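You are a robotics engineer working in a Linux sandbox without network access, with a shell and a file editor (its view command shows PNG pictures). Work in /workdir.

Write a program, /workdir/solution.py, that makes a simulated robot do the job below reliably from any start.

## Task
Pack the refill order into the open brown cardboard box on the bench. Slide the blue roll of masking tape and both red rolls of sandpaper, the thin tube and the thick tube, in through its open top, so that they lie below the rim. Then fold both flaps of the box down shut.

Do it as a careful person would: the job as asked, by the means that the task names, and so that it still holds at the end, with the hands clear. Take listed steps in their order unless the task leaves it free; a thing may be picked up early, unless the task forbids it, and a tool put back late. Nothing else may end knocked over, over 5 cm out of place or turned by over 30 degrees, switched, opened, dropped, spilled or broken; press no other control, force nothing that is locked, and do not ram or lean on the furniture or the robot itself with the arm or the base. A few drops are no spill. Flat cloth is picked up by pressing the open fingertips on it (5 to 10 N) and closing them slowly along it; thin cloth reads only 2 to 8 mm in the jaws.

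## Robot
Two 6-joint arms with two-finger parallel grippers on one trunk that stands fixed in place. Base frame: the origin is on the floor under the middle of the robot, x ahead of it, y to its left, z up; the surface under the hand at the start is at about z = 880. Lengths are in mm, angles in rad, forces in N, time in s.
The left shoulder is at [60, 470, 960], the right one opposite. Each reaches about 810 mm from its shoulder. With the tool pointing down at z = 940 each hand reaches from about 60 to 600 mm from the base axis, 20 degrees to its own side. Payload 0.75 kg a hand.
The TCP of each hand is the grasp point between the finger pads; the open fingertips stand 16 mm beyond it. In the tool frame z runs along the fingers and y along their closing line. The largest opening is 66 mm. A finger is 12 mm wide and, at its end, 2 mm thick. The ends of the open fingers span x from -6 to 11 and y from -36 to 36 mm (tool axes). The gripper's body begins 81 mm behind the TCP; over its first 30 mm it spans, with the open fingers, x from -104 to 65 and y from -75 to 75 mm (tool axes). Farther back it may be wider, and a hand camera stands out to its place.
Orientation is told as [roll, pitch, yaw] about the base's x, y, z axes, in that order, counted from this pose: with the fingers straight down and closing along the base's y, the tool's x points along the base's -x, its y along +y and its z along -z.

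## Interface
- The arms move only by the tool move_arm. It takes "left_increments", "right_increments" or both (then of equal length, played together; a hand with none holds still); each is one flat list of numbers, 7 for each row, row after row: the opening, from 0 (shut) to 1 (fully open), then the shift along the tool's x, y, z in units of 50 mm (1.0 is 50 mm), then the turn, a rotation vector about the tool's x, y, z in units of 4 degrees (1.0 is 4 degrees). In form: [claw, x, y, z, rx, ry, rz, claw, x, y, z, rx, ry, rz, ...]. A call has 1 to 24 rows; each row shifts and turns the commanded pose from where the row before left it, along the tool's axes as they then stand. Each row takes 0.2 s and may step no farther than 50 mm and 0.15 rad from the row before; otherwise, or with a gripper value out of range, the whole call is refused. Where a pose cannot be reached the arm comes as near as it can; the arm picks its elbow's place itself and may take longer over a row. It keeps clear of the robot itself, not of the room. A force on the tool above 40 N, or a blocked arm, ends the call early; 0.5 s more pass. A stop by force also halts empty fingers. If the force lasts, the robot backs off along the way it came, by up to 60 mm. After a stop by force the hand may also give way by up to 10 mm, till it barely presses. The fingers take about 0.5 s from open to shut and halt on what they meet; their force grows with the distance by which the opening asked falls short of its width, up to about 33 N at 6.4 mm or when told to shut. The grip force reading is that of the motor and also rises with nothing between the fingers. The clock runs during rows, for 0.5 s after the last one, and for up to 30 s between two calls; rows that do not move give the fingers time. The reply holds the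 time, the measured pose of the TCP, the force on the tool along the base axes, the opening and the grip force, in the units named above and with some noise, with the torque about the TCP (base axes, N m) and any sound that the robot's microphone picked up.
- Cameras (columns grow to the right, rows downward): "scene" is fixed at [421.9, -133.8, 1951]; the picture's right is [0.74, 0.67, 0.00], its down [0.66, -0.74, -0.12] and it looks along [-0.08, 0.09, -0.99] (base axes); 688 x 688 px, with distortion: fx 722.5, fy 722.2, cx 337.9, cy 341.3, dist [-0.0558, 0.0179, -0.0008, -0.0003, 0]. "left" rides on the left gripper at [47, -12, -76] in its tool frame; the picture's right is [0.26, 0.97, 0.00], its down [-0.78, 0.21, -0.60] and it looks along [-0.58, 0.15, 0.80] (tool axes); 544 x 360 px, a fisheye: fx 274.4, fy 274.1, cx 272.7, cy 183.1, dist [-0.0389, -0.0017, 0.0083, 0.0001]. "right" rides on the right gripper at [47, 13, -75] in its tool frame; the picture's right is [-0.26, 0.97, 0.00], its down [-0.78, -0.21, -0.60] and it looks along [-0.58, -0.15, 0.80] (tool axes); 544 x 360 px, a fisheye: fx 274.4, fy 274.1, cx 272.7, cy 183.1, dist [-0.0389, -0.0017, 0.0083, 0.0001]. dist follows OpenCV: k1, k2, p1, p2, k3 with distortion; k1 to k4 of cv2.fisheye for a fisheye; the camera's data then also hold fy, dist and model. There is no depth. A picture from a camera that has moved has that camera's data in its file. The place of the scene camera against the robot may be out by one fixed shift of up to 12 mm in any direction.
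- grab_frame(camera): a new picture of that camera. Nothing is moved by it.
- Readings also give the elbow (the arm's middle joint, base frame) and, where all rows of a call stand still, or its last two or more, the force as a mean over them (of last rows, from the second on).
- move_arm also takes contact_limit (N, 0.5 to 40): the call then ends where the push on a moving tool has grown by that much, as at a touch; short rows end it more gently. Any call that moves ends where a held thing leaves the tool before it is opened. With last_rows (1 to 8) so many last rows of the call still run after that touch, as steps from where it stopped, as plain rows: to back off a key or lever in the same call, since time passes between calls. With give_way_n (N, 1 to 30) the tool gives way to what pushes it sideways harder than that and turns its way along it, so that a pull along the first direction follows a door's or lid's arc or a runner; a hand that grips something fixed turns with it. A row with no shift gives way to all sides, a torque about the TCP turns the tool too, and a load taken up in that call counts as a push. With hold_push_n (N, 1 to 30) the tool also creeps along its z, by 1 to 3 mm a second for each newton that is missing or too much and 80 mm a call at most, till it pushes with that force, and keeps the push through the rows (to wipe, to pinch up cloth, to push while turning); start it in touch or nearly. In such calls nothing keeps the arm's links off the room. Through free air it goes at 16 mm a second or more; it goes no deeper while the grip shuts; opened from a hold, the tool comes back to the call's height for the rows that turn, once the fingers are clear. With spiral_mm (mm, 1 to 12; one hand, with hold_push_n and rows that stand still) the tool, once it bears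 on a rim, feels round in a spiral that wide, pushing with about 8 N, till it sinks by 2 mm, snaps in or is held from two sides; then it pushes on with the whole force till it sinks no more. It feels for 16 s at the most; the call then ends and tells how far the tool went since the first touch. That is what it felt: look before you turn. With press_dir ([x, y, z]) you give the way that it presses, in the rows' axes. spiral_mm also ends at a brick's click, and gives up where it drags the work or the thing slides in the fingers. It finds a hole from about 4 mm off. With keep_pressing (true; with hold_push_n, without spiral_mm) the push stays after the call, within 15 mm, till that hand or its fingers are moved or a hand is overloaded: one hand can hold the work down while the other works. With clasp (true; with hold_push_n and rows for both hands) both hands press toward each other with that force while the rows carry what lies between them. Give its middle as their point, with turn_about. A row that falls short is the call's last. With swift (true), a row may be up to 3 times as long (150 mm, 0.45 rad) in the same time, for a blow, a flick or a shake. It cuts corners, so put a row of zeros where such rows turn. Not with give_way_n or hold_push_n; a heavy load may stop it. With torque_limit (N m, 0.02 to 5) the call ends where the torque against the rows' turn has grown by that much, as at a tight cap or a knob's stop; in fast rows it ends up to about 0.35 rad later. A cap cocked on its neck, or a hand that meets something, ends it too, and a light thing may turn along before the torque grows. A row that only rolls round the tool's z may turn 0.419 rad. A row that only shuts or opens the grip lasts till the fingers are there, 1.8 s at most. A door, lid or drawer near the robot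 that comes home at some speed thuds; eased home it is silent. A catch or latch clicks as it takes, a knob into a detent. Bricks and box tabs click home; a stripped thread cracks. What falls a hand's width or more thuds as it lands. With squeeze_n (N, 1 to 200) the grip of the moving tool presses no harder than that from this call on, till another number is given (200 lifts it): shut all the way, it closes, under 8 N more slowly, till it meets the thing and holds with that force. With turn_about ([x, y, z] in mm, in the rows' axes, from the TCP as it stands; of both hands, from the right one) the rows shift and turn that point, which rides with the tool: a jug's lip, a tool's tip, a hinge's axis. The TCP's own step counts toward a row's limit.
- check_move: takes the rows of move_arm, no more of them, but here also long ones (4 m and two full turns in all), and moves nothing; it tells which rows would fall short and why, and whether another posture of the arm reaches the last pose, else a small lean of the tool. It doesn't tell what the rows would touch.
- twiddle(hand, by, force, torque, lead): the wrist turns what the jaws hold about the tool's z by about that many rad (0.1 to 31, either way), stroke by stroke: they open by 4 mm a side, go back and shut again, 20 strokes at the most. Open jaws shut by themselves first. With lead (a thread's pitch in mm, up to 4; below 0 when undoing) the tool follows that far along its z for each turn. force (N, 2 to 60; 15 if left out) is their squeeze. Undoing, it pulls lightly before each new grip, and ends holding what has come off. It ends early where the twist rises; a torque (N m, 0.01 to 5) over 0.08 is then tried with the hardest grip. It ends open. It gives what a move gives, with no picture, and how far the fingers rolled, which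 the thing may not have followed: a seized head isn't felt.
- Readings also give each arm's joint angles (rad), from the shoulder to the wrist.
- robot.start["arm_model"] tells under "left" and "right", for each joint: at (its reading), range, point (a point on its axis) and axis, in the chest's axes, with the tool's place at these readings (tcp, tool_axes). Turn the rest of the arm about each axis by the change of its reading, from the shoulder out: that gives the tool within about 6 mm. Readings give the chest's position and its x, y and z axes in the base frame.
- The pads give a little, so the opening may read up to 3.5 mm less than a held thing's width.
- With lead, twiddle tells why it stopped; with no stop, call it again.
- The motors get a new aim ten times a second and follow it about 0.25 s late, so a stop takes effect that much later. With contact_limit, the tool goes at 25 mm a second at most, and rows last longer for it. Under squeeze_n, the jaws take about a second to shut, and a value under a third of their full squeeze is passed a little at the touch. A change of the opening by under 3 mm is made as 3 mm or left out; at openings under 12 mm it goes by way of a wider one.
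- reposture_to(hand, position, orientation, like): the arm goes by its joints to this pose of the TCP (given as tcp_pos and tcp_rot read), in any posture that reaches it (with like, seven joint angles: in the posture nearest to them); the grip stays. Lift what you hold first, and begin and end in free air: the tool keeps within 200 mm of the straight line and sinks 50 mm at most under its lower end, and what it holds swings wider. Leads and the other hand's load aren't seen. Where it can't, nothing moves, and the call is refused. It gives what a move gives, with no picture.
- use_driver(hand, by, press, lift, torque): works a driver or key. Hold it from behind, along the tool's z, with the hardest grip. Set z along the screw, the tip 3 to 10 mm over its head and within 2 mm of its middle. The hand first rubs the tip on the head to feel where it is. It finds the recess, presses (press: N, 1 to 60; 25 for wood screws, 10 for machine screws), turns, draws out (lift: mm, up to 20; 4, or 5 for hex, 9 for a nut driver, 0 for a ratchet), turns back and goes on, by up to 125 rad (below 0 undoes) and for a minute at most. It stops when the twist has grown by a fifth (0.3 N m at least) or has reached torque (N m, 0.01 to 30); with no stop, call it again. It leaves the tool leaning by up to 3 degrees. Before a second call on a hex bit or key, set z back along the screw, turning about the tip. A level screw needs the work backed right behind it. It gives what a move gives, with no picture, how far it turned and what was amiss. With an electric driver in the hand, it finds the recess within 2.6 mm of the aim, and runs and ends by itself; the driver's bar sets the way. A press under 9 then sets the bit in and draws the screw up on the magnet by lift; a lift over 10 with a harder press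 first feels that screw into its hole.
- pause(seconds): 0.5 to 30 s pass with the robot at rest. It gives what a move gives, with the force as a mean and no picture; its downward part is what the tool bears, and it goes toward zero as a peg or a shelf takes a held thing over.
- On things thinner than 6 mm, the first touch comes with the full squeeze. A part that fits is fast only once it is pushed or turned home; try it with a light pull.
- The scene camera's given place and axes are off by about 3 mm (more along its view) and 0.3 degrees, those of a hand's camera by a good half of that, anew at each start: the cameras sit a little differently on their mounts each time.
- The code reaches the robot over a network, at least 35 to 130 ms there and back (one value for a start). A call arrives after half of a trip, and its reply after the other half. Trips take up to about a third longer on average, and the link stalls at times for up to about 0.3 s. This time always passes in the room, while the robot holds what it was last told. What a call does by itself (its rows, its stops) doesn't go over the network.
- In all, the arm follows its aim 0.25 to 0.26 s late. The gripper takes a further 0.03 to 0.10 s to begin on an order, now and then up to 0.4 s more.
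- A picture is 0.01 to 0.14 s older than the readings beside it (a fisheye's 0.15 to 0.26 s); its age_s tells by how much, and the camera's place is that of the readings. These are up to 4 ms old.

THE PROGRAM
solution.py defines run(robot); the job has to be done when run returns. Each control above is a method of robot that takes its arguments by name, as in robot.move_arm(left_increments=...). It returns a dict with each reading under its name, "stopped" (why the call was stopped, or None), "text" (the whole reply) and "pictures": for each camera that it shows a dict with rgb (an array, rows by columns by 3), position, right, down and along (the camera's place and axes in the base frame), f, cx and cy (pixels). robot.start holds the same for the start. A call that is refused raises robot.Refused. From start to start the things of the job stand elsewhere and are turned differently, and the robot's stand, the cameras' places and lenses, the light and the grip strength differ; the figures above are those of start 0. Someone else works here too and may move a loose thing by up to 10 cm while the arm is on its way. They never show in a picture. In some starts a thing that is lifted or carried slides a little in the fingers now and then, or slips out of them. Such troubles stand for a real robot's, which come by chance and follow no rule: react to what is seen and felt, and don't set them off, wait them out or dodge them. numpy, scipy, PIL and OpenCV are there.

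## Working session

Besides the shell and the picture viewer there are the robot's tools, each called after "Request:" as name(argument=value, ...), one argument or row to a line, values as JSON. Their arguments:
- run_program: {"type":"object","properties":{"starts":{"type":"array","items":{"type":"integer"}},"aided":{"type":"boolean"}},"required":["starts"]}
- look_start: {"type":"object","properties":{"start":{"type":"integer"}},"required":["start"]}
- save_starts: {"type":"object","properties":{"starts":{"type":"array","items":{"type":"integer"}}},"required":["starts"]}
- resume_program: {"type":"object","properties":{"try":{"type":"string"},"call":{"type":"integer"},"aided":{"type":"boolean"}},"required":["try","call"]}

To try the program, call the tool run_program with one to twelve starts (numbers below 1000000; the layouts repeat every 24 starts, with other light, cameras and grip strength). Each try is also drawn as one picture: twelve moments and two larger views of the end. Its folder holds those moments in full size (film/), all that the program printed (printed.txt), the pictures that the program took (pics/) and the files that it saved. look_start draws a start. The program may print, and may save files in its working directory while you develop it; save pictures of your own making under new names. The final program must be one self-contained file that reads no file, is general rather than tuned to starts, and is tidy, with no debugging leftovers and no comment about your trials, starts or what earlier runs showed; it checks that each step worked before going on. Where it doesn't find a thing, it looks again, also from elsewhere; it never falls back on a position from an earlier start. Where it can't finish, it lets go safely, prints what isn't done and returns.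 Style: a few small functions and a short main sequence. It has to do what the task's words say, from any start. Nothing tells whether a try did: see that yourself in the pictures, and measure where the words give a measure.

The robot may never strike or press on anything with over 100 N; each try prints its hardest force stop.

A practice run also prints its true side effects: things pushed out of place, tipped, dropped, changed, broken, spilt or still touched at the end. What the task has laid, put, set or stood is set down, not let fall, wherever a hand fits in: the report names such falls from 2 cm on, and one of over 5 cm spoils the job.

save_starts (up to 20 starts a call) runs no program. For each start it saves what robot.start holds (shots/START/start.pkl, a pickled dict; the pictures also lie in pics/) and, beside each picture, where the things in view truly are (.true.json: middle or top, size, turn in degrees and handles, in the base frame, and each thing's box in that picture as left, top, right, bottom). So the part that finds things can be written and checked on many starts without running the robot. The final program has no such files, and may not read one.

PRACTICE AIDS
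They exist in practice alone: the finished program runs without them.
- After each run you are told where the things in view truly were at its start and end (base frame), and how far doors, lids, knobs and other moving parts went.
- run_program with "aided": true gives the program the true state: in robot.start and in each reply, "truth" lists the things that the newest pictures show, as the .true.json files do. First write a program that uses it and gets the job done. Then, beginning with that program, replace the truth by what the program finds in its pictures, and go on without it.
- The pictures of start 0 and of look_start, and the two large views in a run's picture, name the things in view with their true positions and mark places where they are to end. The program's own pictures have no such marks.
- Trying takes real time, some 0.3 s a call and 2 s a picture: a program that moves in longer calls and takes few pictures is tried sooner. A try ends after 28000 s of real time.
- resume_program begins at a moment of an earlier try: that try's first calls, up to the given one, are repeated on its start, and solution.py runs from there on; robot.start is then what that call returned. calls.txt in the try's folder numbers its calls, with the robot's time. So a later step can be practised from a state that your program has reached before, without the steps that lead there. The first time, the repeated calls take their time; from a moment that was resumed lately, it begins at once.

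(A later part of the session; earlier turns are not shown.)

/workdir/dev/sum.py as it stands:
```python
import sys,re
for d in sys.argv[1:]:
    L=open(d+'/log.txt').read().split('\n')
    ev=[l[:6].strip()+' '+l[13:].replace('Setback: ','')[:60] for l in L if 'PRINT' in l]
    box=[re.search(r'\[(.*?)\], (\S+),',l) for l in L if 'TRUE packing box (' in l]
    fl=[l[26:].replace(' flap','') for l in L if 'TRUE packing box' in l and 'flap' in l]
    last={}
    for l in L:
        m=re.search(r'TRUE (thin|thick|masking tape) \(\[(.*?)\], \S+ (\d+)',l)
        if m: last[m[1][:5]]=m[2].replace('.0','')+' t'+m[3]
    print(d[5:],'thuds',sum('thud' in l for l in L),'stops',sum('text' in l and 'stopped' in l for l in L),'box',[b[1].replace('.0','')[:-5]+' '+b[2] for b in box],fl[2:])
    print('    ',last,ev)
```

Request:
run_program(
  starts=[10,12,13,14,15,16,17],
  aided=true,
)

```text
start 10: the program ran to its end; ended at 595 s after 239 calls; force stops 0; side effects: none; picture: runs/013_start10/film.png
truly, at the start (base frame, mm): sanding sleeve middle [440.0, -297.0, 893.0], turned 0.0 degrees; packing box inside top [470.0, -30.0, 884.0], turned -90.0 degrees; sanding sleeve middle [686.0, -256.0, 937.0], turned 51.0 degrees; masking tape middle [469.0, 197.0, 892.0], turned -51.0 degrees; packing box front flap middle [348.0, -30.0, 1028.0], turned to 115.0 degrees (shut 0.0, open 200.0); packing box back flap middle [569.0, -30.0, 1032.0], turned to 88.0 degrees (shut 0.0, open 200.0); grimy cabinet lock middle [359.0, 490.0, 890.0], turned -88.0 degrees; grimy cabinet lock middle [429.0, 490.0, 890.0], turned -90.0 degrees; ultrasonic bath start button middle [477.0, 460.0, 916.0], slid to -0.0 (shut 0.0, open 4.0); packing box middle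 [470.0, -30.0, 930.0], turned -90.0 degrees; tarnished brass finger plate middle [355.0, 690.0, 886.0], turned -94.0 degrees; polisher mop middle [595.0, 681.0, 1050.0], turned to -0.0 degrees (shut 0.0, open 360.0)
truly, at the end (base frame, mm): sanding sleeve middle [506.0, -77.0, 897.0], turned -143.0 degrees; masking tape middle [504.0, 31.0, 896.0], turned -10.0 degrees; packing box front flap middle [419.0, -30.0, 982.0], turned to -0.0 degrees (shut 0.0, open 200.0); packing box back flap middle [521.0, -30.0, 982.0], turned to -0.0 degrees (shut 0.0, open 200.0); grimy cabinet lock middle [359.0, 490.0, 890.0], turned -88.0 degrees; grimy cabinet lock middle [429.0, 490.0, 890.0], turned -90.0 degrees; ultrasonic bath start button middle [477.0, 460.0, 916.0], slid to -0.0 (shut 0.0, open 4.0); tarnished brass finger plate middle [355.0, 690.0, 886.0], turned -94.0 degrees; polisher mop middle [595.0, 681.0, 1050.0], turned to -0.0 degrees (shut 0.0, open 360.0); shop scale middle [625.0, -620.0, 1090.0], turned -90.0 degrees
truly, parts that move: packing box front flap turns from 0 (shut) to 200 (open) degrees: 115 at the start, -0 to 115 on the way, -0 at the end; packing box back flap turns from 0 (shut) to 200 (open) degrees: 88 at the start, -0 to 88 on the way, -0 at the end; ultrasonic bath start button slides from 0 (shut) to 4 (open) mm: -0 at the start, -0 to -0 on the way, -0 at the end; polisher mop turns from 0 (shut) to 360 (open) degrees: -0 at the start, -0 to -0 on the way, -0 at the end; shop scale tare button slides from 0 (shut) to 2 (open) mm: -0 at the start, -0 to -0 on the way, -0 at the end; foam drawer slides from 0 (shut) to 357 (open) mm: 0 at the start, 0 to 0 on the way, 0 at the end; paper drawer slides from 0 (shut) to 357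 (open) mm: 0 at the start, 0 to 0 on the way, 0 at the end
Done: all three things are in the box and both flaps are shut.

start 12: the program ran to its end; ended at 586 s after 238 calls; force stops 1, the hardest at 40 N; side effects: none; picture: runs/013_start12/film.png
truly, at the start (base frame, mm): sanding sleeve middle [440.0, -297.0, 893.0], turned 0.0 degrees; packing box inside top [470.0, -30.0, 884.0], turned -90.0 degrees; sanding sleeve middle [621.0, -156.0, 937.0], turned -171.0 degrees; masking tape middle [385.0, 197.0, 892.0], turned -105.0 degrees; packing box front flap middle [348.0, -30.0, 1028.0], turned to 115.0 degrees (shut 0.0, open 200.0); packing box back flap middle [569.0, -30.0, 1032.0], turned to 88.0 degrees (shut 0.0, open 200.0); grimy cabinet lock middle [359.0, 490.0, 890.0], turned -88.0 degrees; grimy cabinet lock middle [429.0, 490.0, 890.0], turned -90.0 degrees; ultrasonic bath start button middle [477.0, 460.0, 916.0], slid to -0.0 (shut 0.0, open 4.0); packing box middle [470.0, -30.0, 930.0], turned -90.0 degrees; tarnished brass finger plate middle [355.0, 690.0, 886.0], turned -94.0 degrees; polisher mop middle [595.0, 681.0, 1050.0], turned to -0.0 degrees (shut 0.0, open 360.0)
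truly, at the end (base frame, mm): sanding sleeve middle [509.0, -90.0, 897.0], turned 37.0 degrees; packing box inside top [471.0, -31.0, 884.0], turned -90.0 degrees; masking tape middle [502.0, 30.0, 896.0], turned -13.0 degrees; packing box front flap middle [420.0, -31.0, 982.0], turned to -0.0 degrees (shut 0.0, open 200.0); packing box back flap middle [522.0, -31.0, 982.0], turned to -0.0 degrees (shut 0.0, open 200.0); grimy cabinet lock middle [359.0, 490.0, 890.0], turned -88.0 degrees; shop scale tare button middle [481.0, -680.0, 944.0], slid to -0.0 (shut 0.0, open 2.0); shop scale middle [625.0, -620.0, 1090.0], turned -90.0 degrees
truly, parts that move: packing box front flap turns from 0 (shut) to 200 (open) degrees: 115 at the start, -0 to 115 on the way, -0 at the end; packing box back flap turns from 0 (shut) to 200 (open) degrees: 88 at the start, -0 to 88 on the way, -0 at the end; ultrasonic bath start button slides from 0 (shut) to 4 (open) mm: -0 at the start, -0 to -0 on the way, -0 at the end; polisher mop turns from 0 (shut) to 360 (open) degrees: -0 at the start, -0 to -0 on the way, -0 at the end; shop scale tare button slides from 0 (shut) to 2 (open) mm: -0 at the start, -0 to -0 on the way, -0 at the end; foam drawer slides from 0 (shut) to 357 (open) mm: 0 at the start, 0 to 0 on the way, 0 at the end
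Done: all three things are in the box and both flaps are shut.

start 13: the program ran to its end; ended at 581 s after 235 calls; force stops 0; side effects: none; picture: runs/013_start13/film.png
truly, at the start (base frame, mm): sanding sleeve middle [440.0, -297.0, 893.0], turned 0.0 degrees; packing box inside top [470.0, -30.0, 884.0], turned -90.0 degrees; sanding sleeve middle [620.0, -259.0, 937.0], turned 178.0 degrees; masking tape middle [464.0, 224.0, 892.0], turned -58.0 degrees; packing box front flap middle [348.0, -30.0, 1028.0], turned to 115.0 degrees (shut 0.0, open 200.0); packing box back flap middle [569.0, -30.0, 1032.0], turned to 88.0 degrees (shut 0.0, open 200.0); grimy cabinet lock middle [359.0, 490.0, 890.0], turned -88.0 degrees; grimy cabinet lock middle [429.0, 490.0, 890.0], turned -90.0 degrees; ultrasonic bath start button middle [477.0, 460.0, 916.0], slid to -0.0 (shut 0.0, open 4.0); tarnished brass finger plate middle [355.0, 690.0, 886.0], turned -94.0 degrees; packing box middle [470.0, -30.0, 930.0], turned -90.0 degrees; polisher mop middle [595.0, 681.0, 1050.0], turned to -0.0 degrees (shut 0.0, open 360.0)
truly, at the end (base frame, mm): sanding sleeve middle [499.0, -84.0, 897.0], turned -37.0 degrees; packing box inside top [470.0, -30.0, 884.0], turned -90.0 degrees; masking tape middle [503.0, 29.0, 896.0], turned -74.0 degrees; packing box front flap middle [419.0, -30.0, 982.0], turned to -0.0 degrees (shut 0.0, open 200.0); packing box back flap middle [521.0, -30.0, 982.0], turned to -0.0 degrees (shut 0.0, open 200.0); grimy cabinet lock middle [359.0, 490.0, 890.0], turned -88.0 degrees; grimy cabinet lock middle [429.0, 490.0, 890.0], turned -90.0 degrees; ultrasonic bath start button middle [477.0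, 460.0, 916.0], slid to -0.0 (shut 0.0, open 4.0); shop scale tare button middle [481.0, -680.0, 944.0], slid to -0.0 (shut 0.0, open 2.0); tarnished brass finger plate middle [355.0, 690.0, 886.0], turned -94.0 degrees; shop scale middle [625.0, -620.0, 1090.0], turned -90.0 degrees
truly, parts that move: packing box front flap turns from 0 (shut) to 200 (open) degrees: 115 at the start, -0 to 115 on the way, -0 at the end; packing box back flap turns from 0 (shut) to 200 (open) degrees: 88 at the start, -0 to 88 on the way, -0 at the end; ultrasonic bath start button slides from 0 (shut) to 4 (open) mm: -0 at the start, -0 to -0 on the way, -0 at the end; polisher mop turns from 0 (shut) to 360 (open) degrees: -0 at the start, -0 to -0 on the way, -0 at the end; shop scale tare button slides from 0 (shut) to 2 (open) mm: -0 at the start, -0 to -0 on the way, -0 at the end; foam drawer slides from 0 (shut) to 357 (open) mm: 0 at the start, 0 to 0 on the way, 0 at the end
Done: all three things are in the box and both flaps are shut.

start 14: the program ran to its end; ended at 591 s after 243 calls; force stops 7, the hardest at 40 N; side effects: none; picture: runs/013_start14/film.png
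truly, at the start (base frame, mm): sanding sleeve middle [440.0, -147.0, 893.0], turned 0.0 degrees; packing box inside top [470.0, 120.0, 884.0], turned -90.0 degrees; sanding sleeve middle [659.0, -61.0, 937.0], turned 108.0 degrees; masking tape middle [411.0, 357.0, 892.0], turned -98.0 degrees; packing box front flap middle [348.0, 120.0, 1028.0], turned to 115.0 degrees (shut 0.0, open 200.0); packing box back flap middle [569.0, 120.0, 1032.0], turned to 88.0 degrees (shut 0.0, open 200.0); shop scale tare button middle [481.0, -530.0, 944.0], slid to -0.0 (shut 0.0, open 2.0); packing box middle [470.0, 120.0, 930.0], turned -90.0 degrees; shop scale middle [625.0, -470.0, 1090.0], turned -90.0 degrees
truly, at the end (base frame, mm): sanding sleeve middle [505.0, 48.0, 897.0], turned 150.0 degrees; sanding sleeve middle [505.0, 130.0, 904.0], turned -53.0 degrees; masking tape middle [445.0, 182.0, 896.0], turned 95.0 degrees; packing box front flap middle [425.0, 121.0, 982.0], turned to -0.0 degrees (shut 0.0, open 200.0); packing box back flap middle [527.0, 116.0, 982.0], turned to -0.0 degrees (shut 0.0, open 200.0); shop scale tare button middle [481.0, -530.0, 944.0], slid to -0.0 (shut 0.0, open 2.0); shop scale middle [625.0, -470.0, 1090.0], turned -90.0 degrees
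truly, parts that move: packing box front flap turns from 0 (shut) to 200 (open) degrees: 115 at the start, -0 to 116 on the way, -0 at the end; packing box back flap turns from 0 (shut) to 200 (open) degrees: 88 at the start, -0 to 88 on the way, -0 at the end; shop scale tare button slides from 0 (shut) to 2 (open) mm: -0 at the start, -0 to -0 on the way, -0 at the end; foam drawer slides from 0 (shut) to 357 (open) mm: 0 at the start, 0 to 0 on the way, 0 at the end; paper drawer slides from 0 (shut) to 357 (open) mm: 0 at the start, 0 to 0 on the way, 0 at the end; ultrasonic bath start button slides from 0 (shut) to 4 (open) mm: -0 at the start, -0 to -0 on the way, -0 at the end
Done: all three things are in the box and both flaps are shut.

start 15: the program ran to its end; ended at 618 s after 240 calls; force stops 0; side effects: none; picture: runs/013_start15/film.png
truly, at the start (base frame, mm): sanding sleeve middle [490.0, -247.0, 893.0], turned 0.0 degrees; packing box inside top [520.0, 20.0, 884.0], turned -90.0 degrees; sanding sleeve middle [639.0, -239.0, 937.0], turned -97.0 degrees; masking tape middle [473.0, 309.0, 892.0], turned -89.0 degrees; packing box front flap middle [398.0, 20.0, 1028.0], turned to 115.0 degrees (shut 0.0, open 200.0); packing box back flap middle [619.0, 20.0, 1032.0], turned to 88.0 degrees (shut 0.0, open 200.0); shop scale tare button middle [531.0, -630.0, 944.0], slid to -0.0 (shut 0.0, open 2.0); packing box middle [520.0, 20.0, 930.0], turned -90.0 degrees; shop scale middle [675.0, -570.0, 1090.0], turned -90.0 degrees
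truly, at the end (base frame, mm): sanding sleeve middle [558.0, -39.0, 897.0], turned -28.0 degrees; masking tape middle [559.0, 82.0, 896.0], turned -121.0 degrees; packing box front flap middle [469.0, 20.0, 982.0], turned to -0.0 degrees (shut 0.0, open 200.0); packing box back flap middle [571.0, 20.0, 982.0], turned to -0.0 degrees (shut 0.0, open 200.0); grimy cabinet lock middle [409.0, 540.0, 890.0], turned -88.0 degrees; grimy cabinet lock middle [479.0, 540.0, 890.0], turned -90.0 degrees; ultrasonic bath start button middle [527.0, 510.0, 916.0], slid to -0.0 (shut 0.0, open 4.0); shop scale tare button middle [531.0, -630.0, 944.0], slid to -0.0 (shut 0.0, open 2.0); shop scale middle [675.0, -570.0, 1090.0], turned -90.0 degrees
truly, parts that move: packing box front flap turns from 0 (shut) to 200 (open) degrees: 115 at the start, -0 to 115.1 on the way, -0 at the end; packing box back flap turns from 0 (shut) to 200 (open) degrees: 88 at the start, -0 to 88 on the way, -0 at the end; shop scale tare button slides from 0 (shut) to 2 (open) mm: -0 at the start, -0 to -0 on the way, -0 at the end; ultrasonic bath start button slides from 0 (shut) to 4 (open) mm: -0 at the start, -0 to -0 on the way, -0 at the end; foam drawer slides from 0 (shut) to 357 (open) mm: 0 at the start, 0 to 0 on the way, 0 at the end; polisher mop turns from 0 (shut) to 360 (open) degrees: -0 at the start, -0 to -0 on the way, -0 at the end; paper drawer slides from 0 (shut) to 357 (open) mm: 0 at the start, 0 to 0 on the way, 0 at the end
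Done: all three things are in the box and both flaps are shut.

start 16: the program ran to its end; ended at 591 s after 229 calls; force stops 0; side effects: none; picture: runs/013_start16/film.png
truly, at the start (base frame, mm): sanding sleeve middle [440.0, -197.0, 893.0], turned 0.0 degrees; packing box inside top [470.0, 70.0, 884.0], turned -90.0 degrees; sanding sleeve middle [595.0, -266.0, 937.0], turned -14.0 degrees; masking tape middle [412.0, 297.0, 892.0], turned 42.0 degrees; packing box front flap middle [348.0, 70.0, 1028.0], turned to 115.0 degrees (shut 0.0, open 200.0); packing box back flap middle [569.0, 70.0, 1032.0], turned to 88.0 degrees (shut 0.0, open 200.0); packing box middle [470.0, 70.0, 930.0], turned -90.0 degrees
truly, at the end (base frame, mm): sanding sleeve middle [504.0, 18.0, 897.0], turned -31.0 degrees; packing box inside top [470.0, 70.0, 884.0], turned -90.0 degrees; sanding sleeve middle [436.0, 71.0, 904.0], turned 27.0 degrees; masking tape middle [502.0, 131.0, 896.0], turned 142.0 degrees; packing box front flap middle [419.0, 70.0, 982.0], turned to -0.0 degrees (shut 0.0, open 200.0); packing box back flap middle [521.0, 70.0, 982.0], turned to -0.0 degrees (shut 0.0, open 200.0); grimy cabinet lock middle [359.0, 590.0, 890.0], turned -88.0 degrees; shop scale tare button middle [481.0, -580.0, 944.0], slid to -0.0 (shut 0.0, open 2.0); ultrasonic bath start button middle [477.0, 560.0, 916.0], slid to -0.0 (shut 0.0, open 4.0); grimy cabinet lock middle [429.0, 590.0, 890.0], turned -90.0 degrees; shop scale middle [625.0, -520.0, 1090.0], turned -90.0 degrees; tarnished brass finger plate middle [355.0, 790.0, 886.0], turned -94.0 degrees
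truly, parts that move: packing box front flap turns from 0 (shut) to 200 (open) degrees: 115 at the start, -0 to 115 on the way, -0 at the end; packing box back flap turns from 0 (shut) to 200 (open) degrees: 88 at the start, -0 to 88 on the way, -0 at the end; ultrasonic bath start button slides from 0 (shut) to 4 (open) mm: -0 at the start, -0 to -0 on the way, -0 at the end; polisher mop turns from 0 (shut) to 360 (open) degrees: -0 at the start, -0 to -0 on the way, -0 at the end; shop scale tare button slides from 0 (shut) to 2 (open) mm: -0 at the start, -0 to -0 on the way, -0 at the end; foam drawer slides from 0 (shut) to 357 (open) mm: 0 at the start, 0 to 0 on the way, 0 at the end; paper drawer slides from 0 (shut) to 357 (open) mm: 0 at the start, 0 to 0 on the way, 0 at the end
Done: all three things are in the box and both flaps are shut.

start 17: the program ran to its end; ended at 603 s after 230 calls; force stops 0; side effects: none; picture: runs/013_start17/film.png
truly, at the start (base frame, mm): sanding sleeve middle [440.0, -197.0, 893.0], turned 0.0 degrees; packing box inside top [470.0, 70.0, 884.0], turned -90.0 degrees; sanding sleeve middle [625.0, -140.0, 937.0], turned -174.0 degrees; masking tape middle [421.0, 405.0, 892.0], turned 44.0 degrees; packing box front flap middle [348.0, 70.0, 1028.0], turned to 115.0 degrees (shut 0.0, open 200.0); packing box back flap middle [569.0, 70.0, 1032.0], turned to 88.0 degrees (shut 0.0, open 200.0); shop scale tare button middle [481.0, -580.0, 944.0], slid to -0.0 (shut 0.0, open 2.0); packing box middle [470.0, 70.0, 930.0], turned -90.0 degrees; shop scale middle [625.0, -520.0, 1090.0], turned -90.0 degrees
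truly, at the end (base frame, mm): sanding sleeve middle [505.0, 13.0, 897.0], turned -31.0 degrees; sanding sleeve middle [438.0, 85.0, 904.0], turned 37.0 degrees; masking tape middle [502.0, 129.0, 896.0], turned 79.0 degrees; packing box front flap middle [419.0, 70.0, 982.0], turned to -0.0 degrees (shut 0.0, open 200.0); packing box back flap middle [521.0, 70.0, 982.0], turned to -0.0 degrees (shut 0.0, open 200.0); grimy cabinet lock middle [359.0, 590.0, 890.0], turned -88.0 degrees; shop scale tare button middle [481.0, -580.0, 944.0], slid to -0.0 (shut 0.0, open 2.0); ultrasonic bath start button middle [477.0, 560.0, 916.0], slid to -0.0 (shut 0.0, open 4.0); grimy cabinet lock middle [429.0, 590.0, 890.0], turned -90.0 degrees; shop scale middle [625.0, -520.0, 1090.0], turned -90.0 degrees
truly, parts that move: packing box front flap turns from 0 (shut) to 200 (open) degrees: 115 at the start, -0 to 115 on the way, -0 at the end; packing box back flap turns from 0 (shut) to 200 (open) degrees: 88 at the start, -0 to 88 on the way, -0 at the end; shop scale tare button slides from 0 (shut) to 2 (open) mm: -0 at the start, -0 to -0 on the way, -0 at the end; ultrasonic bath start button slides from 0 (shut) to 4 (open) mm: -0 at the start, -0 to -0 on the way, -0 at the end; polisher mop turns from 0 (shut) to 360 (open) degrees: -0 at the start, -0 to -0 on the way, -0 at the end; foam drawer slides from 0 (shut) to 357 (open) mm: 0 at the start, 0 to 0 on the way, 0 at the end; paper drawer slides from 0 (shut) to 357 (open) mm: 0 at the start, 0 to 0 on the way, 0 at the end
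Done: all three things are in the box and both flaps are shut.
```

```bash
cd /workdir; python dev/sum.py runs/013_start*; for s in 12 14; do grep -n -A1 "stopped\|==" runs/013_start$s/log.txt | grep -v "^--" | grep -B2 -A1 stopped | cut -c1-200; done; grep -h "refit" runs/013_start*/log.txt | grep " 1[01][0-9][0-9]\.[0-9]*\] axis" | sed 's/\[ *[0-9].*by/by/' | cut -c15-120
```

```text
013_start10 thuds 0 stops 0 box ['470, -30 -90.0'] ['front -0.0', 'back -0.0']
     {'thin': '506, -77, 897 t90', 'thick': '427, -52, 904 t90', 'maski': '504, 31, 896 t0'} ['595.3 Done: all three things are in the box and both flaps are shu']
013_start12 thuds 0 stops 1 box ['470, -30 -90.0', '474, -29 -90.0', '471, -31 -90.0'] ['front -0.0', 'back -0.0']
     {'thin': '509, -90, 897 t90', 'thick': '438, -58, 904 t90', 'maski': '502, 30, 896 t0'} ['585.5 Done: all three things are in the box and both flaps are shu']
013_start13 thuds 0 stops 0 box ['470, -30 -90.0'] ['front -0.0', 'back -0.0']
     {'thin': '499, -84, 897 t90', 'thick': '426, -7, 904 t90', 'maski': '503, 29, 896 t0'} ['580.9 Done: all three things are in the box and both flaps are shu']
013_start14 thuds 1 stops 7 box ['470, 120 -90.0', '470, 122 -92.0', '476, 119 -93.0'] ['front 116.0', 'front -0.0', 'back -0.0']
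     {'thin': '505, 48, 897 t90', 'thick': '505, 130, 904 t90', 'maski': '445, 182, 896 t0'} ['591.2 Done: all three things are in the box and both flaps are shu']
013_start15 thuds 1 stops 0 box ['520, 20 -90.0', '521, 20 -90.0', '520, 20 -90.0'] ['front 115.1', 'front -0.0', 'back -0.0']
     {'thin': '558, -39, 897 t90', 'thick': '492, 20, 904 t90', 'maski': '559, 82, 896 t0'} ['617.5 Done: all three things are in the box and both flaps are shu']
013_start16 thuds 1 stops 0 box ['470, 70 -90.0'] ['front -0.0', 'back -0.0']
     {'thin': '504, 18, 897 t90', 'thick': '436, 71, 904 t90', 'maski': '502, 131, 896 t0'} ['590.7 Done: all three things are in the box and both flaps are shu']
013_start17 thuds 1 stops 0 box ['470, 70 -90.0'] ['front -0.0', 'back -0.0']
     {'thin': '505, 13, 897 t90', 'thick': '438, 85, 904 t90', 'maski': '502, 129, 896 t0'} ['603.3 Done: all three things are in the box and both flaps are shu']
202: 495.2 == fold 1
203- 495.2   foldplan l 0.39 [-88.4  46.5] [-83.9  -0.3  70.   52.8]
212: 532.4   text move_arm stopped in row 10 (right hand): the force on the tool passed its limit at 40 N (the readings are from after th
213- 534.5   go r [ 504. -133. 1005.] err [ 0.4 -1.3  9. ] dq [-0.  -0.9  0.1 -0.4 -0.1  0.1] lag [-0.2 -1.7  0.3 -0.1 -1.1 -0.4] F [-8.8, -6.2, 9.1] gap 0.1 el 0.43
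94: 201.6 == set_down right 
95- 207.8   go r [ 510.   86. 1085.] err [ 0.9 -0.4 -3.3] dq [-0.1  0.3 -0.2 -0.   0.3  0.7] lag [-0.   0.   1.3 -0.4  0.   0.6] F [-4.6, -8.9, 0.7] gap 24.4 el 0.37
102: 219.3   text move_arm stopped in row 8 (right hand): the force on the tool passed its limit at 40 N (the readings are from after the
103- 223.6   go r [ 511.   92. 1059.] err [  1.4   1.8 -11.9] dq [ 0.   1.6 -1.4  0.2  1.  -0.3] lag [-0.   3.4 -0.  -0.   0.6 -0.1] F [5.1, 4.6, -6.0] gap 37.4 el 0.34
--
147: 333.5 == set_down right 
148- 337.9   go r [ 479.  110. 1091.] err [ 2.8 -2.1  0.9] dq [-0.3  0.1 -0.2 -0.1  0.1  0.5] lag [-0.   0.4  0.7 -0.1 -0.2 -0. ] F [5.3, 8.0, 8.5] gap 38.2 el 0.37
156: 352.0   text move_arm stopped in row 10 (right hand): the force on the tool passed its limit at 40 N (the readings are from after th
157: 354.5   text move_arm stopped in row 6 (right hand): the force on the tool passed its limit at 40 N (the readings are from after the
158: 356.8   text move_arm stopped in row 5 (right hand): the force on the tool passed its limit at 40 N (the readings are from after the
159: 359.8   text move_arm stopped in row 9 (right hand): the force on the tool passed its limit at 40 N (the readings are from after the
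160: 362.2   text move_arm stopped in row 6 (right hand): the force on the tool passed its limit at 40 N (the readings are from after the
161: 364.9   text move_arm stopped in row 7 (right hand): the force on the tool passed its limit at 40 N (the readings are from after the
162- 367.8   go r [ 478.  118. 1058.] err [  0.7   3.3 -24.4] dq [ 0.   1.9 -0.1  0.6  0.4 -0.3] lag [-0.   3.7 -0.6  0.2  1.  -0.3] F [-3.2, -3.3, -9.7] gap 52.0 el 0.33
 pic 8 roll  by [-0.1  0.5  0.3] [0.3 0.3 0.8] matched 0.61 of 0.74 OK
 pic 17 thin  by [ 2.  -0.6 -1.9] [ 1.8 -1.1 -0.2] matched 0.53 of 0.70 OK
 pic 26 thick by [12.4 -1.9 -1.8] [-0.4  4.1 -0.4] matched 0.31 of 0.48 OK
 pic 8 roll  by [ 3.2 -0.6 -1.6] [-0.4  0.1  0.8] matched 0.66 of 0.76 OK
 pic 17 thin  by [12.3 -0.2  2.6] [-0.4 -1.9  0. ] matched 0.44 of 0.65 OK
 pic 26 thick by [-8.2 -0.7 -2.1] [ 0.8  1.9 -1.5] matched 0.51 of 0.76 OK
 pic 8 roll  by [ 7.  -0.8  8.4] [-0.1  0.9 -0. ] matched 0.69 of 0.88 OK
 pic 17 thin  by [-1.7 -0.3  1.3] [ 0.1 -0.  -1. ] matched 0.66 of 0.74 OK
 pic 26 thick by [ 0.9  0.4 -3. ] [-1.8  0.6 -1.2] matched 0.58 of 0.92 OK
 pic 8 roll  by [ 4.6 -0.1 -2.3] [-0.6  1.2  0.8] matched 0.72 of 0.81 OK
 pic 17 thin  by [13.9 -1.2 -9.3] [2.3 2.  1.1] matched 0.36 of 0.48 OK
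 pic 26 thick by [ 0.  -0.8 -1. ] [ 1.3  0.4 -0.8] matched 0.72 of 0.98 OK
 pic 8 roll  by [ 0.5  0.6 -1.7] [ 0.8 -1.3 -0.1] matched 0.62 of 0.89 OK
 pic 26 thick by [-5.5 -2.2 -8.6] [ 1.3  1.2 -0.5] matched 0.41 of 0.85 OK
 pic 8 roll  by [-0.9 -0.2 -2.3] [0.3 0.6 0.3] matched 0.69 of 0.81 OK
 pic 17 thin  by [-5.6 -1.   2.7] [ 1.4  2.  -0.5] matched 0.59 of 0.70 OK
 pic 26 thick by [-1.3  0.1 -4.2] [ 1.7  0.3 -0.9] matched 0.52 of 0.90 OK
 pic 17 thin  by [-3.8 -1.1  4.1] [-0.3  0.8  0.5] matched 0.59 of 0.67 OK
 pic 26 thick by [ 1.5  0.3 -2.6] [1.9 1.3 0. ] matched 0.67 of 0.97 OK
```

Request:
run_program(
  starts=[18,19,20,21,22,23,1],
  aided=true,
)

```text
start 18: the program ran to its end; ended at 605 s after 232 calls; force stops 0; side effects: none; picture: runs/014_start18/film.png
truly, at the start (base frame, mm): sanding sleeve middle [440.0, -197.0, 893.0], turned 0.0 degrees; packing box inside top [470.0, 70.0, 884.0], turned -90.0 degrees; sanding sleeve middle [525.0, -102.0, 937.0], turned -103.0 degrees; masking tape middle [374.0, 322.0, 892.0], turned -162.0 degrees; packing box front flap middle [348.0, 70.0, 1028.0], turned to 115.0 degrees (shut 0.0, open 200.0); packing box back flap middle [569.0, 70.0, 1032.0], turned to 88.0 degrees (shut 0.0, open 200.0); shop scale tare button middle [481.0, -580.0, 944.0], slid to -0.0 (shut 0.0, open 2.0); packing box middle [470.0, 70.0, 930.0], turned -90.0 degrees; shop scale middle [625.0, -520.0, 1090.0], turned -90.0 degrees
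truly, at the end (base frame, mm): sanding sleeve middle [506.0, 20.0, 897.0], turned -32.0 degrees; masking tape middle [501.0, 133.0, 896.0], turned -69.0 degrees; packing box front flap middle [419.0, 70.0, 982.0], turned to -0.0 degrees (shut 0.0, open 200.0); packing box back flap middle [521.0, 70.0, 982.0], turned to -0.0 degrees (shut 0.0, open 200.0); shop scale tare button middle [481.0, -580.0, 944.0], slid to -0.0 (shut 0.0, open 2.0); shop scale middle [625.0, -520.0, 1090.0], turned -90.0 degrees
truly, parts that move: packing box front flap turns from 0 (shut) to 200 (open) degrees: 115 at the start, -0 to 115 on the way, -0 at the end; packing box back flap turns from 0 (shut) to 200 (open) degrees: 88 at the start, -0 to 88 on the way, -0 at the end; shop scale tare button slides from 0 (shut) to 2 (open) mm: -0 at the start, -0 to -0 on the way, -0 at the end; foam drawer slides from 0 (shut) to 357 (open) mm: 0 at the start, 0 to 0 on the way, 0 at the end; ultrasonic bath start button slides from 0 (shut) to 4 (open) mm: -0 at the start, -0 to -0 on the way, -0 at the end; polisher mop turns from 0 (shut) to 360 (open) degrees: -0 at the start, -0 to -0 on the way, -0 at the end; paper drawer slides from 0 (shut) to 357 (open) mm: 0 at the start, 0 to 0 on the way, 0 at the end; finishing room light switch turns from 0 (shut) to 50 (open) degrees: 50 at the start, 50 to 50 on the way, 50 at the end
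Done: all three things are in the box and both flaps are shut.

start 19: the program ran to its end; ended at 698 s after 266 calls; force stops 0; side effects: none; picture: runs/014_start19/film.png
truly, at the start (base frame, mm): sanding sleeve middle [440.0, -247.0, 893.0], turned 0.0 degrees; packing box inside top [470.0, 20.0, 884.0], turned -90.0 degrees; sanding sleeve middle [689.0, -240.0, 937.0], turned -46.0 degrees; masking tape middle [407.0, 308.0, 892.0], turned -113.0 degrees; packing box front flap middle [348.0, 20.0, 1028.0], turned to 115.0 degrees (shut 0.0, open 200.0); packing box back flap middle [569.0, 20.0, 1032.0], turned to 88.0 degrees (shut 0.0, open 200.0); grimy cabinet lock middle [359.0, 540.0, 890.0], turned -88.0 degrees; ultrasonic bath start button middle [477.0, 510.0, 916.0], slid to -0.0 (shut 0.0, open 4.0); grimy cabinet lock middle [429.0, 540.0, 890.0], turned -90.0 degrees; shop scale tare button middle [481.0, -630.0, 944.0], slid to -0.0 (shut 0.0, open 2.0); tarnished brass finger plate middle [355.0, 740.0, 886.0], turned -94.0 degrees; shop scale middle [625.0, -570.0, 1090.0], turned -90.0 degrees; polisher mop middle [595.0, 731.0, 1050.0], turned to -0.0 degrees (shut 0.0, open 360.0)
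truly, at the end (base frame, mm): sanding sleeve middle [509.0, -34.0, 897.0], turned -37.0 degrees; masking tape middle [505.0, 72.0, 896.0], turned -103.0 degrees; packing box front flap middle [419.0, 20.0, 982.0], turned to -0.0 degrees (shut 0.0, open 200.0); packing box back flap middle [521.0, 20.0, 982.0], turned to -0.0 degrees (shut 0.0, open 200.0); grimy cabinet lock middle [359.0, 540.0, 890.0], turned -88.0 degrees; grimy cabinet lock middle [429.0, 540.0, 890.0], turned -90.0 degrees; ultrasonic bath start button middle [477.0, 510.0, 916.0], slid to -0.0 (shut 0.0, open 4.0); shop scale tare button middle [481.0, -630.0, 944.0], slid to -0.0 (shut 0.0, open 2.0); tarnished brass finger plate middle [355.0, 740.0, 886.0], turned -94.0 degrees; polisher mop middle [595.0, 731.0, 1050.0], turned to -0.0 degrees (shut 0.0, open 360.0); shop scale middle [625.0, -570.0, 1090.0], turned -90.0 degrees
truly, parts that move: packing box front flap turns from 0 (shut) to 200 (open) degrees: 115 at the start, -0 to 115 on the way, -0 at the end; packing box back flap turns from 0 (shut) to 200 (open) degrees: 88 at the start, -0 to 88 on the way, -0 at the end; ultrasonic bath start button slides from 0 (shut) to 4 (open) mm: -0 at the start, -0 to -0 on the way, -0 at the end; shop scale tare button slides from 0 (shut) to 2 (open) mm: -0 at the start, -0 to -0 on the way, -0 at the end; polisher mop turns from 0 (shut) to 360 (open) degrees: -0 at the start, -0 to -0 on the way, -0 at the end; foam drawer slides from 0 (shut) to 357 (open) mm: 0 at the start, 0 to 0 on the way, 0 at the end
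Setback: the thin sandpaper tube is no longer where it was.
Done: all three things are in the box and both flaps are shut.

start 20: the program ran to its end; ended at 668 s after 246 calls; force stops 0; side effects: none; picture: runs/014_start20/film.png
truly, at the start (base frame, mm): sanding sleeve middle [490.0, -247.0, 893.0], turned 0.0 degrees; packing box inside top [520.0, 20.0, 884.0], turned -90.0 degrees; sanding sleeve middle [730.0, -195.0, 937.0], turned -167.0 degrees; masking tape middle [533.0, 225.0, 892.0], turned -50.0 degrees; packing box front flap middle [398.0, 20.0, 1028.0], turned to 115.0 degrees (shut 0.0, open 200.0); packing box back flap middle [619.0, 20.0, 1032.0], turned to 88.0 degrees (shut 0.0, open 200.0); grimy cabinet lock middle [409.0, 540.0, 890.0], turned -88.0 degrees; grimy cabinet lock middle [479.0, 540.0, 890.0], turned -90.0 degrees; ultrasonic bath start button middle [527.0, 510.0, 916.0], slid to -0.0 (shut 0.0, open 4.0); tarnished brass finger plate middle [405.0, 740.0, 886.0], turned -94.0 degrees; packing box middle [520.0, 20.0, 930.0], turned -90.0 degrees; polisher mop middle [645.0, 731.0, 1050.0], turned to -0.0 degrees (shut 0.0, open 360.0)
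truly, at the end (base frame, mm): packing box inside top [520.0, 19.0, 884.0], turned -90.0 degrees; sanding sleeve middle [575.0, -28.0, 904.0], turned -11.0 degrees; masking tape middle [484.0, 67.0, 896.0], turned -153.0 degrees; packing box front flap middle [469.0, 19.0, 982.0], turned to -0.0 degrees (shut 0.0, open 200.0); packing box back flap middle [571.0, 19.0, 982.0], turned to -0.0 degrees (shut 0.0, open 200.0); grimy cabinet lock middle [409.0, 540.0, 890.0], turned -88.0 degrees; grimy cabinet lock middle [479.0, 540.0, 890.0], turned -90.0 degrees; ultrasonic bath start button middle [527.0, 510.0, 916.0], slid to -0.0 (shut 0.0, open 4.0); shop scale tare button middle [531.0, -630.0, 944.0], slid to -0.0 (shut 0.0, open 2.0)
truly, parts that move: packing box front flap turns from 0 (shut) to 200 (open) degrees: 115 at the start, -0 to 115 on the way, -0 at the end; packing box back flap turns from 0 (shut) to 200 (open) degrees: 88 at the start, -0 to 88 on the way, -0 at the end; ultrasonic bath start button slides from 0 (shut) to 4 (open) mm: -0 at the start, -0 to -0 on the way, -0 at the end; polisher mop turns from 0 (shut) to 360 (open) degrees: -0 at the start, -0 to -0 on the way, -0 at the end; shop scale tare button slides from 0 (shut) to 2 (open) mm: -0 at the start, -0 to -0 on the way, -0 at the end; foam drawer slides from 0 (shut) to 357 (open) mm: 0 at the start, 0 to 0 on the way, 0 at the end
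Done: all three things are in the box and both flaps are shut.

start 21: the program ran to its end; ended at 620 s after 232 calls; force stops 0; side effects: none; picture: runs/014_start21/film.png
truly, at the start (base frame, mm): sanding sleeve middle [440.0, -197.0, 893.0], turned 0.0 degrees; packing box inside top [470.0, 70.0, 884.0], turned -90.0 degrees; sanding sleeve middle [637.0, -144.0, 937.0], turned 95.0 degrees; masking tape middle [419.0, 337.0, 892.0], turned 120.0 degrees; packing box front flap middle [348.0, 70.0, 1028.0], turned to 115.0 degrees (shut 0.0, open 200.0); packing box back flap middle [569.0, 70.0, 1032.0], turned to 88.0 degrees (shut 0.0, open 200.0); shop scale tare button middle [481.0, -580.0, 944.0], slid to -0.0 (shut 0.0, open 2.0); packing box middle [470.0, 70.0, 930.0], turned -90.0 degrees; shop scale middle [625.0, -520.0, 1090.0], turned -90.0 degrees
truly, at the end (base frame, mm): sanding sleeve middle [509.0, 16.0, 897.0], turned -30.0 degrees; sanding sleeve middle [446.0, 84.0, 904.0], turned 37.0 degrees; masking tape middle [504.0, 131.0, 896.0], turned -162.0 degrees; packing box front flap middle [419.0, 70.0, 982.0], turned to -0.0 degrees (shut 0.0, open 200.0); packing box back flap middle [521.0, 70.0, 982.0], turned to -0.0 degrees (shut 0.0, open 200.0); grimy cabinet lock middle [359.0, 590.0, 890.0], turned -88.0 degrees; shop scale tare button middle [481.0, -580.0, 944.0], slid to -0.0 (shut 0.0, open 2.0); ultrasonic bath start button middle [477.0, 560.0, 916.0], slid to -0.0 (shut 0.0, open 4.0); grimy cabinet lock middle [429.0, 590.0, 890.0], turned -90.0 degrees; shop scale middle [625.0, -520.0, 1090.0], turned -90.0 degrees; tarnished brass finger plate middle [355.0, 790.0, 886.0],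 turned -94.0 degrees
truly, parts that move: packing box front flap turns from 0 (shut) to 200 (open) degrees: 115 at the start, -0 to 115 on the way, -0 at the end; packing box back flap turns from 0 (shut) to 200 (open) degrees: 88 at the start, -0 to 88 on the way, -0 at the end; shop scale tare button slides from 0 (shut) to 2 (open) mm: -0 at the start, -0 to -0 on the way, -0 at the end; ultrasonic bath start button slides from 0 (shut) to 4 (open) mm: -0 at the start, -0 to -0 on the way, -0 at the end; polisher mop turns from 0 (shut) to 360 (open) degrees: -0 at the start, -0 to -0 on the way, -0 at the end; foam drawer slides from 0 (shut) to 357 (open) mm: 0 at the start, 0 to 0 on the way, 0 at the end; paper drawer slides from 0 (shut) to 357 (open) mm: 0 at the start, 0 to 0 on the way, 0 at the end
Done: all three things are in the box and both flaps are shut.

start 22: the program ran to its end; ended at 573 s after 230 calls; force stops 0; side effects: none; picture: runs/014_start22/film.png
truly, at the start (base frame, mm): sanding sleeve middle [440.0, -147.0, 893.0], turned 0.0 degrees; packing box inside top [470.0, 120.0, 884.0], turned -90.0 degrees; sanding sleeve middle [604.0, -209.0, 937.0], turned 111.0 degrees; masking tape middle [476.0, 344.0, 892.0], turned 54.0 degrees; packing box front flap middle [348.0, 120.0, 1028.0], turned to 115.0 degrees (shut 0.0, open 200.0); packing box back flap middle [569.0, 120.0, 1032.0], turned to 88.0 degrees (shut 0.0, open 200.0); shop scale tare button middle [481.0, -530.0, 944.0], slid to -0.0 (shut 0.0, open 2.0); packing box middle [470.0, 120.0, 930.0], turned -90.0 degrees; shop scale middle [625.0, -470.0, 1090.0], turned -90.0 degrees
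truly, at the end (base frame, mm): sanding sleeve middle [473.0, 98.0, 897.0], turned -31.0 degrees; sanding sleeve middle [539.0, 76.0, 904.0], turned -7.0 degrees; masking tape middle [440.0, 181.0, 896.0], turned -129.0 degrees; packing box front flap middle [419.0, 120.0, 982.0], turned to -0.0 degrees (shut 0.0, open 200.0); packing box back flap middle [521.0, 120.0, 983.0], turned to 1.1 degrees (shut 0.0, open 200.0); shop scale tare button middle [481.0, -530.0, 944.0], slid to -0.0 (shut 0.0, open 2.0); ultrasonic bath start button middle [477.0, 610.0, 916.0], slid to -0.0 (shut 0.0, open 4.0); grimy cabinet lock middle [429.0, 640.0, 890.0], turned -90.0 degrees; shop scale middle [625.0, -470.0, 1090.0], turned -90.0 degrees
truly, parts that move: packing box front flap turns from 0 (shut) to 200 (open) degrees: 115 at the start, -0 to 115 on the way, -0 at the end; packing box back flap turns from 0 (shut) to 200 (open) degrees: 88 at the start, 1.1 to 88 on the way, 1.1 at the end; shop scale tare button slides from 0 (shut) to 2 (open) mm: -0 at the start, -0 to -0 on the way, -0 at the end; ultrasonic bath start button slides from 0 (shut) to 4 (open) mm: -0 at the start, -0 to -0 on the way, -0 at the end; foam drawer slides from 0 (shut) to 357 (open) mm: 0 at the start, 0 to 0 on the way, 0 at the end; paper drawer slides from 0 (shut) to 357 (open) mm: 0 at the start, 0 to 0 on the way, 0 at the end
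Done: all three things are in the box and both flaps are shut.

start 23: the program ran to its end; ended at 599 s after 230 calls; force stops 0; side effects: none; picture: runs/014_start23/film.png
truly, at the start (base frame, mm): sanding sleeve middle [440.0, -197.0, 893.0], turned 0.0 degrees; packing box inside top [470.0, 70.0, 884.0], turned -90.0 degrees; sanding sleeve middle [482.0, -103.0, 937.0], turned 86.0 degrees; masking tape middle [429.0, 389.0, 892.0], turned 86.0 degrees; packing box front flap middle [348.0, 70.0, 1028.0], turned to 115.0 degrees (shut 0.0, open 200.0); packing box back flap middle [569.0, 70.0, 1032.0], turned to 88.0 degrees (shut 0.0, open 200.0); shop scale tare button middle [481.0, -580.0, 944.0], slid to -0.0 (shut 0.0, open 2.0); packing box middle [470.0, 70.0, 930.0], turned -90.0 degrees; shop scale middle [625.0, -520.0, 1090.0], turned -90.0 degrees
truly, at the end (base frame, mm): sanding sleeve middle [504.0, 16.0, 897.0], turned -31.0 degrees; masking tape middle [500.0, 130.0, 896.0], turned 60.0 degrees; packing box front flap middle [417.0, 71.0, 982.0], turned to -0.0 degrees (shut 0.0, open 200.0); packing box back flap middle [519.0, 72.0, 982.0], turned to -0.0 degrees (shut 0.0, open 200.0); grimy cabinet lock middle [359.0, 590.0, 890.0], turned -88.0 degrees; shop scale tare button middle [481.0, -580.0, 944.0], slid to -0.0 (shut 0.0, open 2.0); grimy cabinet lock middle [429.0, 590.0, 890.0], turned -90.0 degrees; shop scale middle [625.0, -520.0, 1090.0], turned -90.0 degrees
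truly, parts that move: packing box front flap turns from 0 (shut) to 200 (open) degrees: 115 at the start, -0 to 115 on the way, -0 at the end; packing box back flap turns from 0 (shut) to 200 (open) degrees: 88 at the start, -0 to 88 on the way, -0 at the end; shop scale tare button slides from 0 (shut) to 2 (open) mm: -0 at the start, -0 to -0 on the way, -0 at the end; polisher mop turns from 0 (shut) to 360 (open) degrees: -0 at the start, -0 to -0 on the way, -0 at the end; foam drawer slides from 0 (shut) to 357 (open) mm: 0 at the start, 0 to 0 on the way, 0 at the end; paper drawer slides from 0 (shut) to 357 (open) mm: 0 at the start, 0 to 0 on the way, 0 at the end; ultrasonic bath start button slides from 0 (shut) to 4 (open) mm: -0 at the start, -0 to -0 on the way, -0 at the end
Done: all three things are in the box and both flaps are shut.

start 1: the program ran to its end; ended at 568 s after 230 calls; force stops 0; side effects: none; picture: runs/014_start1/film.png
truly, at the start (base frame, mm): sanding sleeve middle [440.0, -147.0, 893.0], turned 0.0 degrees; packing box inside top [470.0, 120.0, 884.0], turned -90.0 degrees; sanding sleeve middle [571.0, -58.0, 937.0], turned -135.0 degrees; masking tape middle [444.0, 385.0, 892.0], turned 79.0 degrees; packing box front flap middle [348.0, 120.0, 1028.0], turned to 115.0 degrees (shut 0.0, open 200.0); packing box back flap middle [569.0, 120.0, 1032.0], turned to 88.0 degrees (shut 0.0, open 200.0); shop scale tare button middle [481.0, -530.0, 944.0], slid to -0.0 (shut 0.0, open 2.0); packing box middle [470.0, 120.0, 930.0], turned -90.0 degrees; shop scale middle [625.0, -470.0, 1090.0], turned -90.0 degrees
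truly, at the end (base frame, mm): sanding sleeve middle [451.0, 108.0, 897.0], turned -54.0 degrees; sanding sleeve middle [520.0, 80.0, 904.0], turned -27.0 degrees; masking tape middle [442.0, 185.0, 896.0], turned -158.0 degrees; packing box front flap middle [418.0, 121.0, 982.0], turned to -0.0 degrees (shut 0.0, open 200.0); packing box back flap middle [520.0, 120.0, 982.0], turned to -0.0 degrees (shut 0.0, open 200.0); shop scale tare button middle [481.0, -530.0, 944.0], slid to -0.0 (shut 0.0, open 2.0); shop scale middle [625.0, -470.0, 1090.0], turned -90.0 degrees
truly, parts that move: packing box front flap turns from 0 (shut) to 200 (open) degrees: 115 at the start, -0 to 115.1 on the way, -0 at the end; packing box back flap turns from 0 (shut) to 200 (open) degrees: 88 at the start, -0 to 88 on the way, -0 at the end; shop scale tare button slides from 0 (shut) to 2 (open) mm: -0 at the start, -0 to -0 on the way, -0 at the end; paper drawer slides from 0 (shut) to 357 (open) mm: 0 at the start, 0 to 0 on the way, 0 at the end; ultrasonic bath start button slides from 0 (shut) to 4 (open) mm: -0 at the start, -0 to -0 on the way, -0 at the end; foam drawer slides from 0 (shut) to 357 (open) mm: 0 at the start, 0 to 0 on the way, 0 at the end
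Done: all three things are in the box and both flaps are shut.
```

```bash
cd /workdir; python dev/sum.py runs/014_start*; grep -h "refit" runs/01[34]_start*/log.txt | grep "NONE" | cut -c1-170; grep -B3 -A1 "PRINT Setback" runs/014_start19/log.txt | cut -c1-200; echo; awk '/== fold 1/,0' runs/014_start22/log.txt | head -22 | cut -c1-200
```

```text
014_start1 thuds 1 stops 0 box ['470, 120 -90.0', '469, 121 -90.0'] ['front 115.1', 'front -0.0', 'back -0.0']
     {'thin': '451, 108, 897 t90', 'thick': '520, 80, 904 t90', 'maski': '442, 185, 896 t0'} ['568.4 Done: all three things are in the box and both flaps are shu']
014_start18 thuds 0 stops 0 box ['470, 70 -90.0'] ['front -0.0', 'back -0.0']
     {'thin': '506, 20, 897 t90', 'thick': '434, 77, 904 t90', 'maski': '501, 133, 896 t0'} ['605.0 Done: all three things are in the box and both flaps are shu']
014_start19 thuds 1 stops 0 box ['470, 20 -90.0'] ['front -0.0', 'back -0.0']
     {'thin': '509, -34, 897 t90', 'thick': '436, -12, 904 t90', 'maski': '505, 72, 896 t0'} ['197.8 the thin sandpaper tube is no longer where it was.', '698.0 Done: all three things are in the box and both flaps are shu']
014_start20 thuds 1 stops 0 box ['520, 20 -90.0', '521, 20 -90.0', '520, 19 -90.0'] ['front -0.0', 'back -0.0']
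     {'thin': '554, 35, 897 t90', 'thick': '575, -28, 904 t90', 'maski': '484, 67, 896 t0'} ['667.6 Done: all three things are in the box and both flaps are shu']
014_start21 thuds 1 stops 0 box ['470, 70 -90.0'] ['front -0.0', 'back -0.0']
     {'thin': '509, 16, 897 t90', 'thick': '446, 84, 904 t90', 'maski': '504, 131, 896 t0'} ['619.9 Done: all three things are in the box and both flaps are shu']
014_start22 thuds 1 stops 0 box ['470, 120 -90.0'] ['front -0.0', 'back 1.1']
     {'thin': '473, 98, 897 t90', 'thick': '539, 76, 904 t90', 'maski': '440, 181, 896 t0'} ['573.2 Done: all three things are in the box and both flaps are shu']
014_start23 thuds 2 stops 0 box ['470, 70 -90.0', '468, 72 -90.0'] ['front -0.0', 'back -0.0']
     {'thin': '504, 16, 897 t90', 'thick': '434, 33, 904 t90', 'maski': '500, 130, 896 t0'} ['599.0 Done: all three things are in the box and both flaps are shu']
 197.8   refit pic 16 thin  [ 436.8 -280.4  889.7] axis [20. 98.  0.] by [ -9.3 -21.9  -0.7] [  0.   -0.  -11.4] matched 0.25 of 0.58 NONE
 196.7   go r [ 447. -264.  959.] err [-0.1 -2.8 -4.5] dq [-0.1  0.5  0.  -0.6  0.3  0.1] lag [-0.2  0.3 -0.1 -0.1  0.4 -0.1] F [3.0, 0.9, 5.5] gap 56.1 el 1.41
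 197.8   TRUE thin ([423.0, -312.0, 893.0], -12.0, 90)
 197.8   refit pic 16 thin  [ 436.8 -280.4  889.7] axis [20. 98.  0.] by [ -9.3 -21.9  -0.7] [  0.   -0.  -11.4] matched 0.25 of 0.58 NONE
 197.8 PRINT Setback: the thin sandpaper tube is no longer where it was.
 197.8 == survey

 491.8 == fold 1
 491.8   foldplan l 0.28 [-85.6  53.4] [-70.1  25.7  42.2   0. ]
 491.8   foldplan r 0.46 [91.6 52.8] [75.4 -0.4 85.9 52.4]
 497.4   grip l 0 0.0 21.9
 507.0   go l [ 610.  222. 1159.] err [-0.6 -1.2 -1.3] dq [-0.3 -0.2  0.6  0.4 -0.2 -0.3] lag [ 0.   0.6  0.3  0.5  0.4 -0.4] F [-25.7, 7.4, -14.0] gap 0.0 el 0.38
 507.0   box pic 39 [484.8 121.9 880. ] -0.2 [ 0.  87.5] 0.62 1.0s
 510.0   go l [ 627.  223. 1118.] err [3.  3.  5.2] dq [ 0.2  0.1 -0.9  0.3 -0.1 -0.3] lag [-0.4  0.6 -0.6  0.4  0.5 -0.4] F [5.5, -1.9, 8.4] gap 0.0 el 0.36
 511.0   go l [ 626.  220. 1111.] err [ 1.7 -0.1 -1.9] dq [-0.1  0.3 -0.3  0.3 -0.1 -0.2] lag [-0.1  0.9 -0.8  0.4  0.5 -0.3] F [-20.0, 6.0, -8.5] gap 0.0 el 0.37
 512.9   go l [ 635.  217. 1060.] err [ 0.8 -0.4 -4.6] dq [-0.1  0.6 -0.3  0.3  0.2 -0.4] lag [-0.1  1.2 -1.2  0.4  0.8 -0.5] F [-22.9, 6.8, -7.9] gap 0.0 el 0.37
 519.7   go l [ 518.  213. 1012.] err [-0.3  4.2  2.1] dq [ 0.2 -0.4  0.3  0.6  0.3  0.8] lag [ 0.1  0.8 -0.  -0.1  0.4  0.1] F [-23.4, 14.3, -10.5] gap 0.0 el 0.71
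 524.0   go l [518. 206. 997.] err [-0.2 -0.7  0.7] dq [ 0.1 -0.   0.  -0.3  0.   0.4] lag [ 0.2  0.8 -0.  -0.4  0.4  0.4] F [-22.3, 14.8, -8.0] gap 0.0 el 0.62
 524.0   go l [518. 206. 997.] err [-0.2 -0.7  0.7] dq [ 0.1 -0.   0.  -0.3  0.   0.4] lag [ 0.2  0.8 -0.  -0.4  0.4  0.4] F [-22.3, 14.8, -8.0] gap 0.0 el 0.62
 526.2   go l [ 513.  209. 1045.] err [  2.7  -2.1 -13.6] dq [-0.2  1.9 -0.7  0.4  0.5 -0.5] lag [ 0.   3.4 -0.7  0.   0.8 -0.1] F [2.4, 0.4, -6.8] gap 0.0 el 0.61
 526.2 == survey
 532.5   go l [ 299.  469. 1153.] err [-2.4 -3.5 -0.1] dq [-0.6 -0.7  0.6 -0.3 -0.3 -0.7] lag [-0.9  1.5 -0.6  0.2  0.  -0.2] F [10.2, -2.0, 9.9] gap 0.0 el 1.46
 532.5   TRUE packing box back flap 1.1
 532.5   box pic 40 [484.5 122.5 880. ] 0.0 [0. 0.] 0.65 0.7s
 536.7   go l [ 409.  204. 1170.] err [-2.5 -0.6  0.3] dq [-0.3 -0.1 -0.   0.2  0.3  0. ] lag [-0.2  0.7 -0.   0.4  0.7 -0.2] F [-15.0, 11.4, -14.7] gap 0.0 el 0.85
 537.7   cal l pic 41 share 0.41 [ 1.3  0.5 -0.3 -2.1 -1.1  1.6] [ 9.6  3.3 -1.3] left over [0.5 0.2 0.2]
 542.1   go l [ 393.  179. 1169.] err [ 3.8  1.1 -0.6] dq [ 0.4  0.2 -0.   0.1 -0.4  0.2] lag [ 0.3  0.9 -0.4 -0.3  0.5 -0.2] F [-2.6, 5.5, -2.2] gap 0.0 el 0.84
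 543.2   cal l pic 42 share 0.50 [ 1.3  0.6 -0.5 -2.2 -1.1  1.3] [10.4  3.2 -1.5] left over [ 0.4 -0.6 -0.3]
 547.6   go l [ 303.  474. 1153.] err [-0.1  0.6 -0.1] dq [ 0.4 -0.1  0.1 -0.2 -0.   0.2] lag [-0.6  1.5 -0.5  0.1  0.  -0. ] F [11.2, -0.7, 9.7] gap 0.0 el 1.45
```

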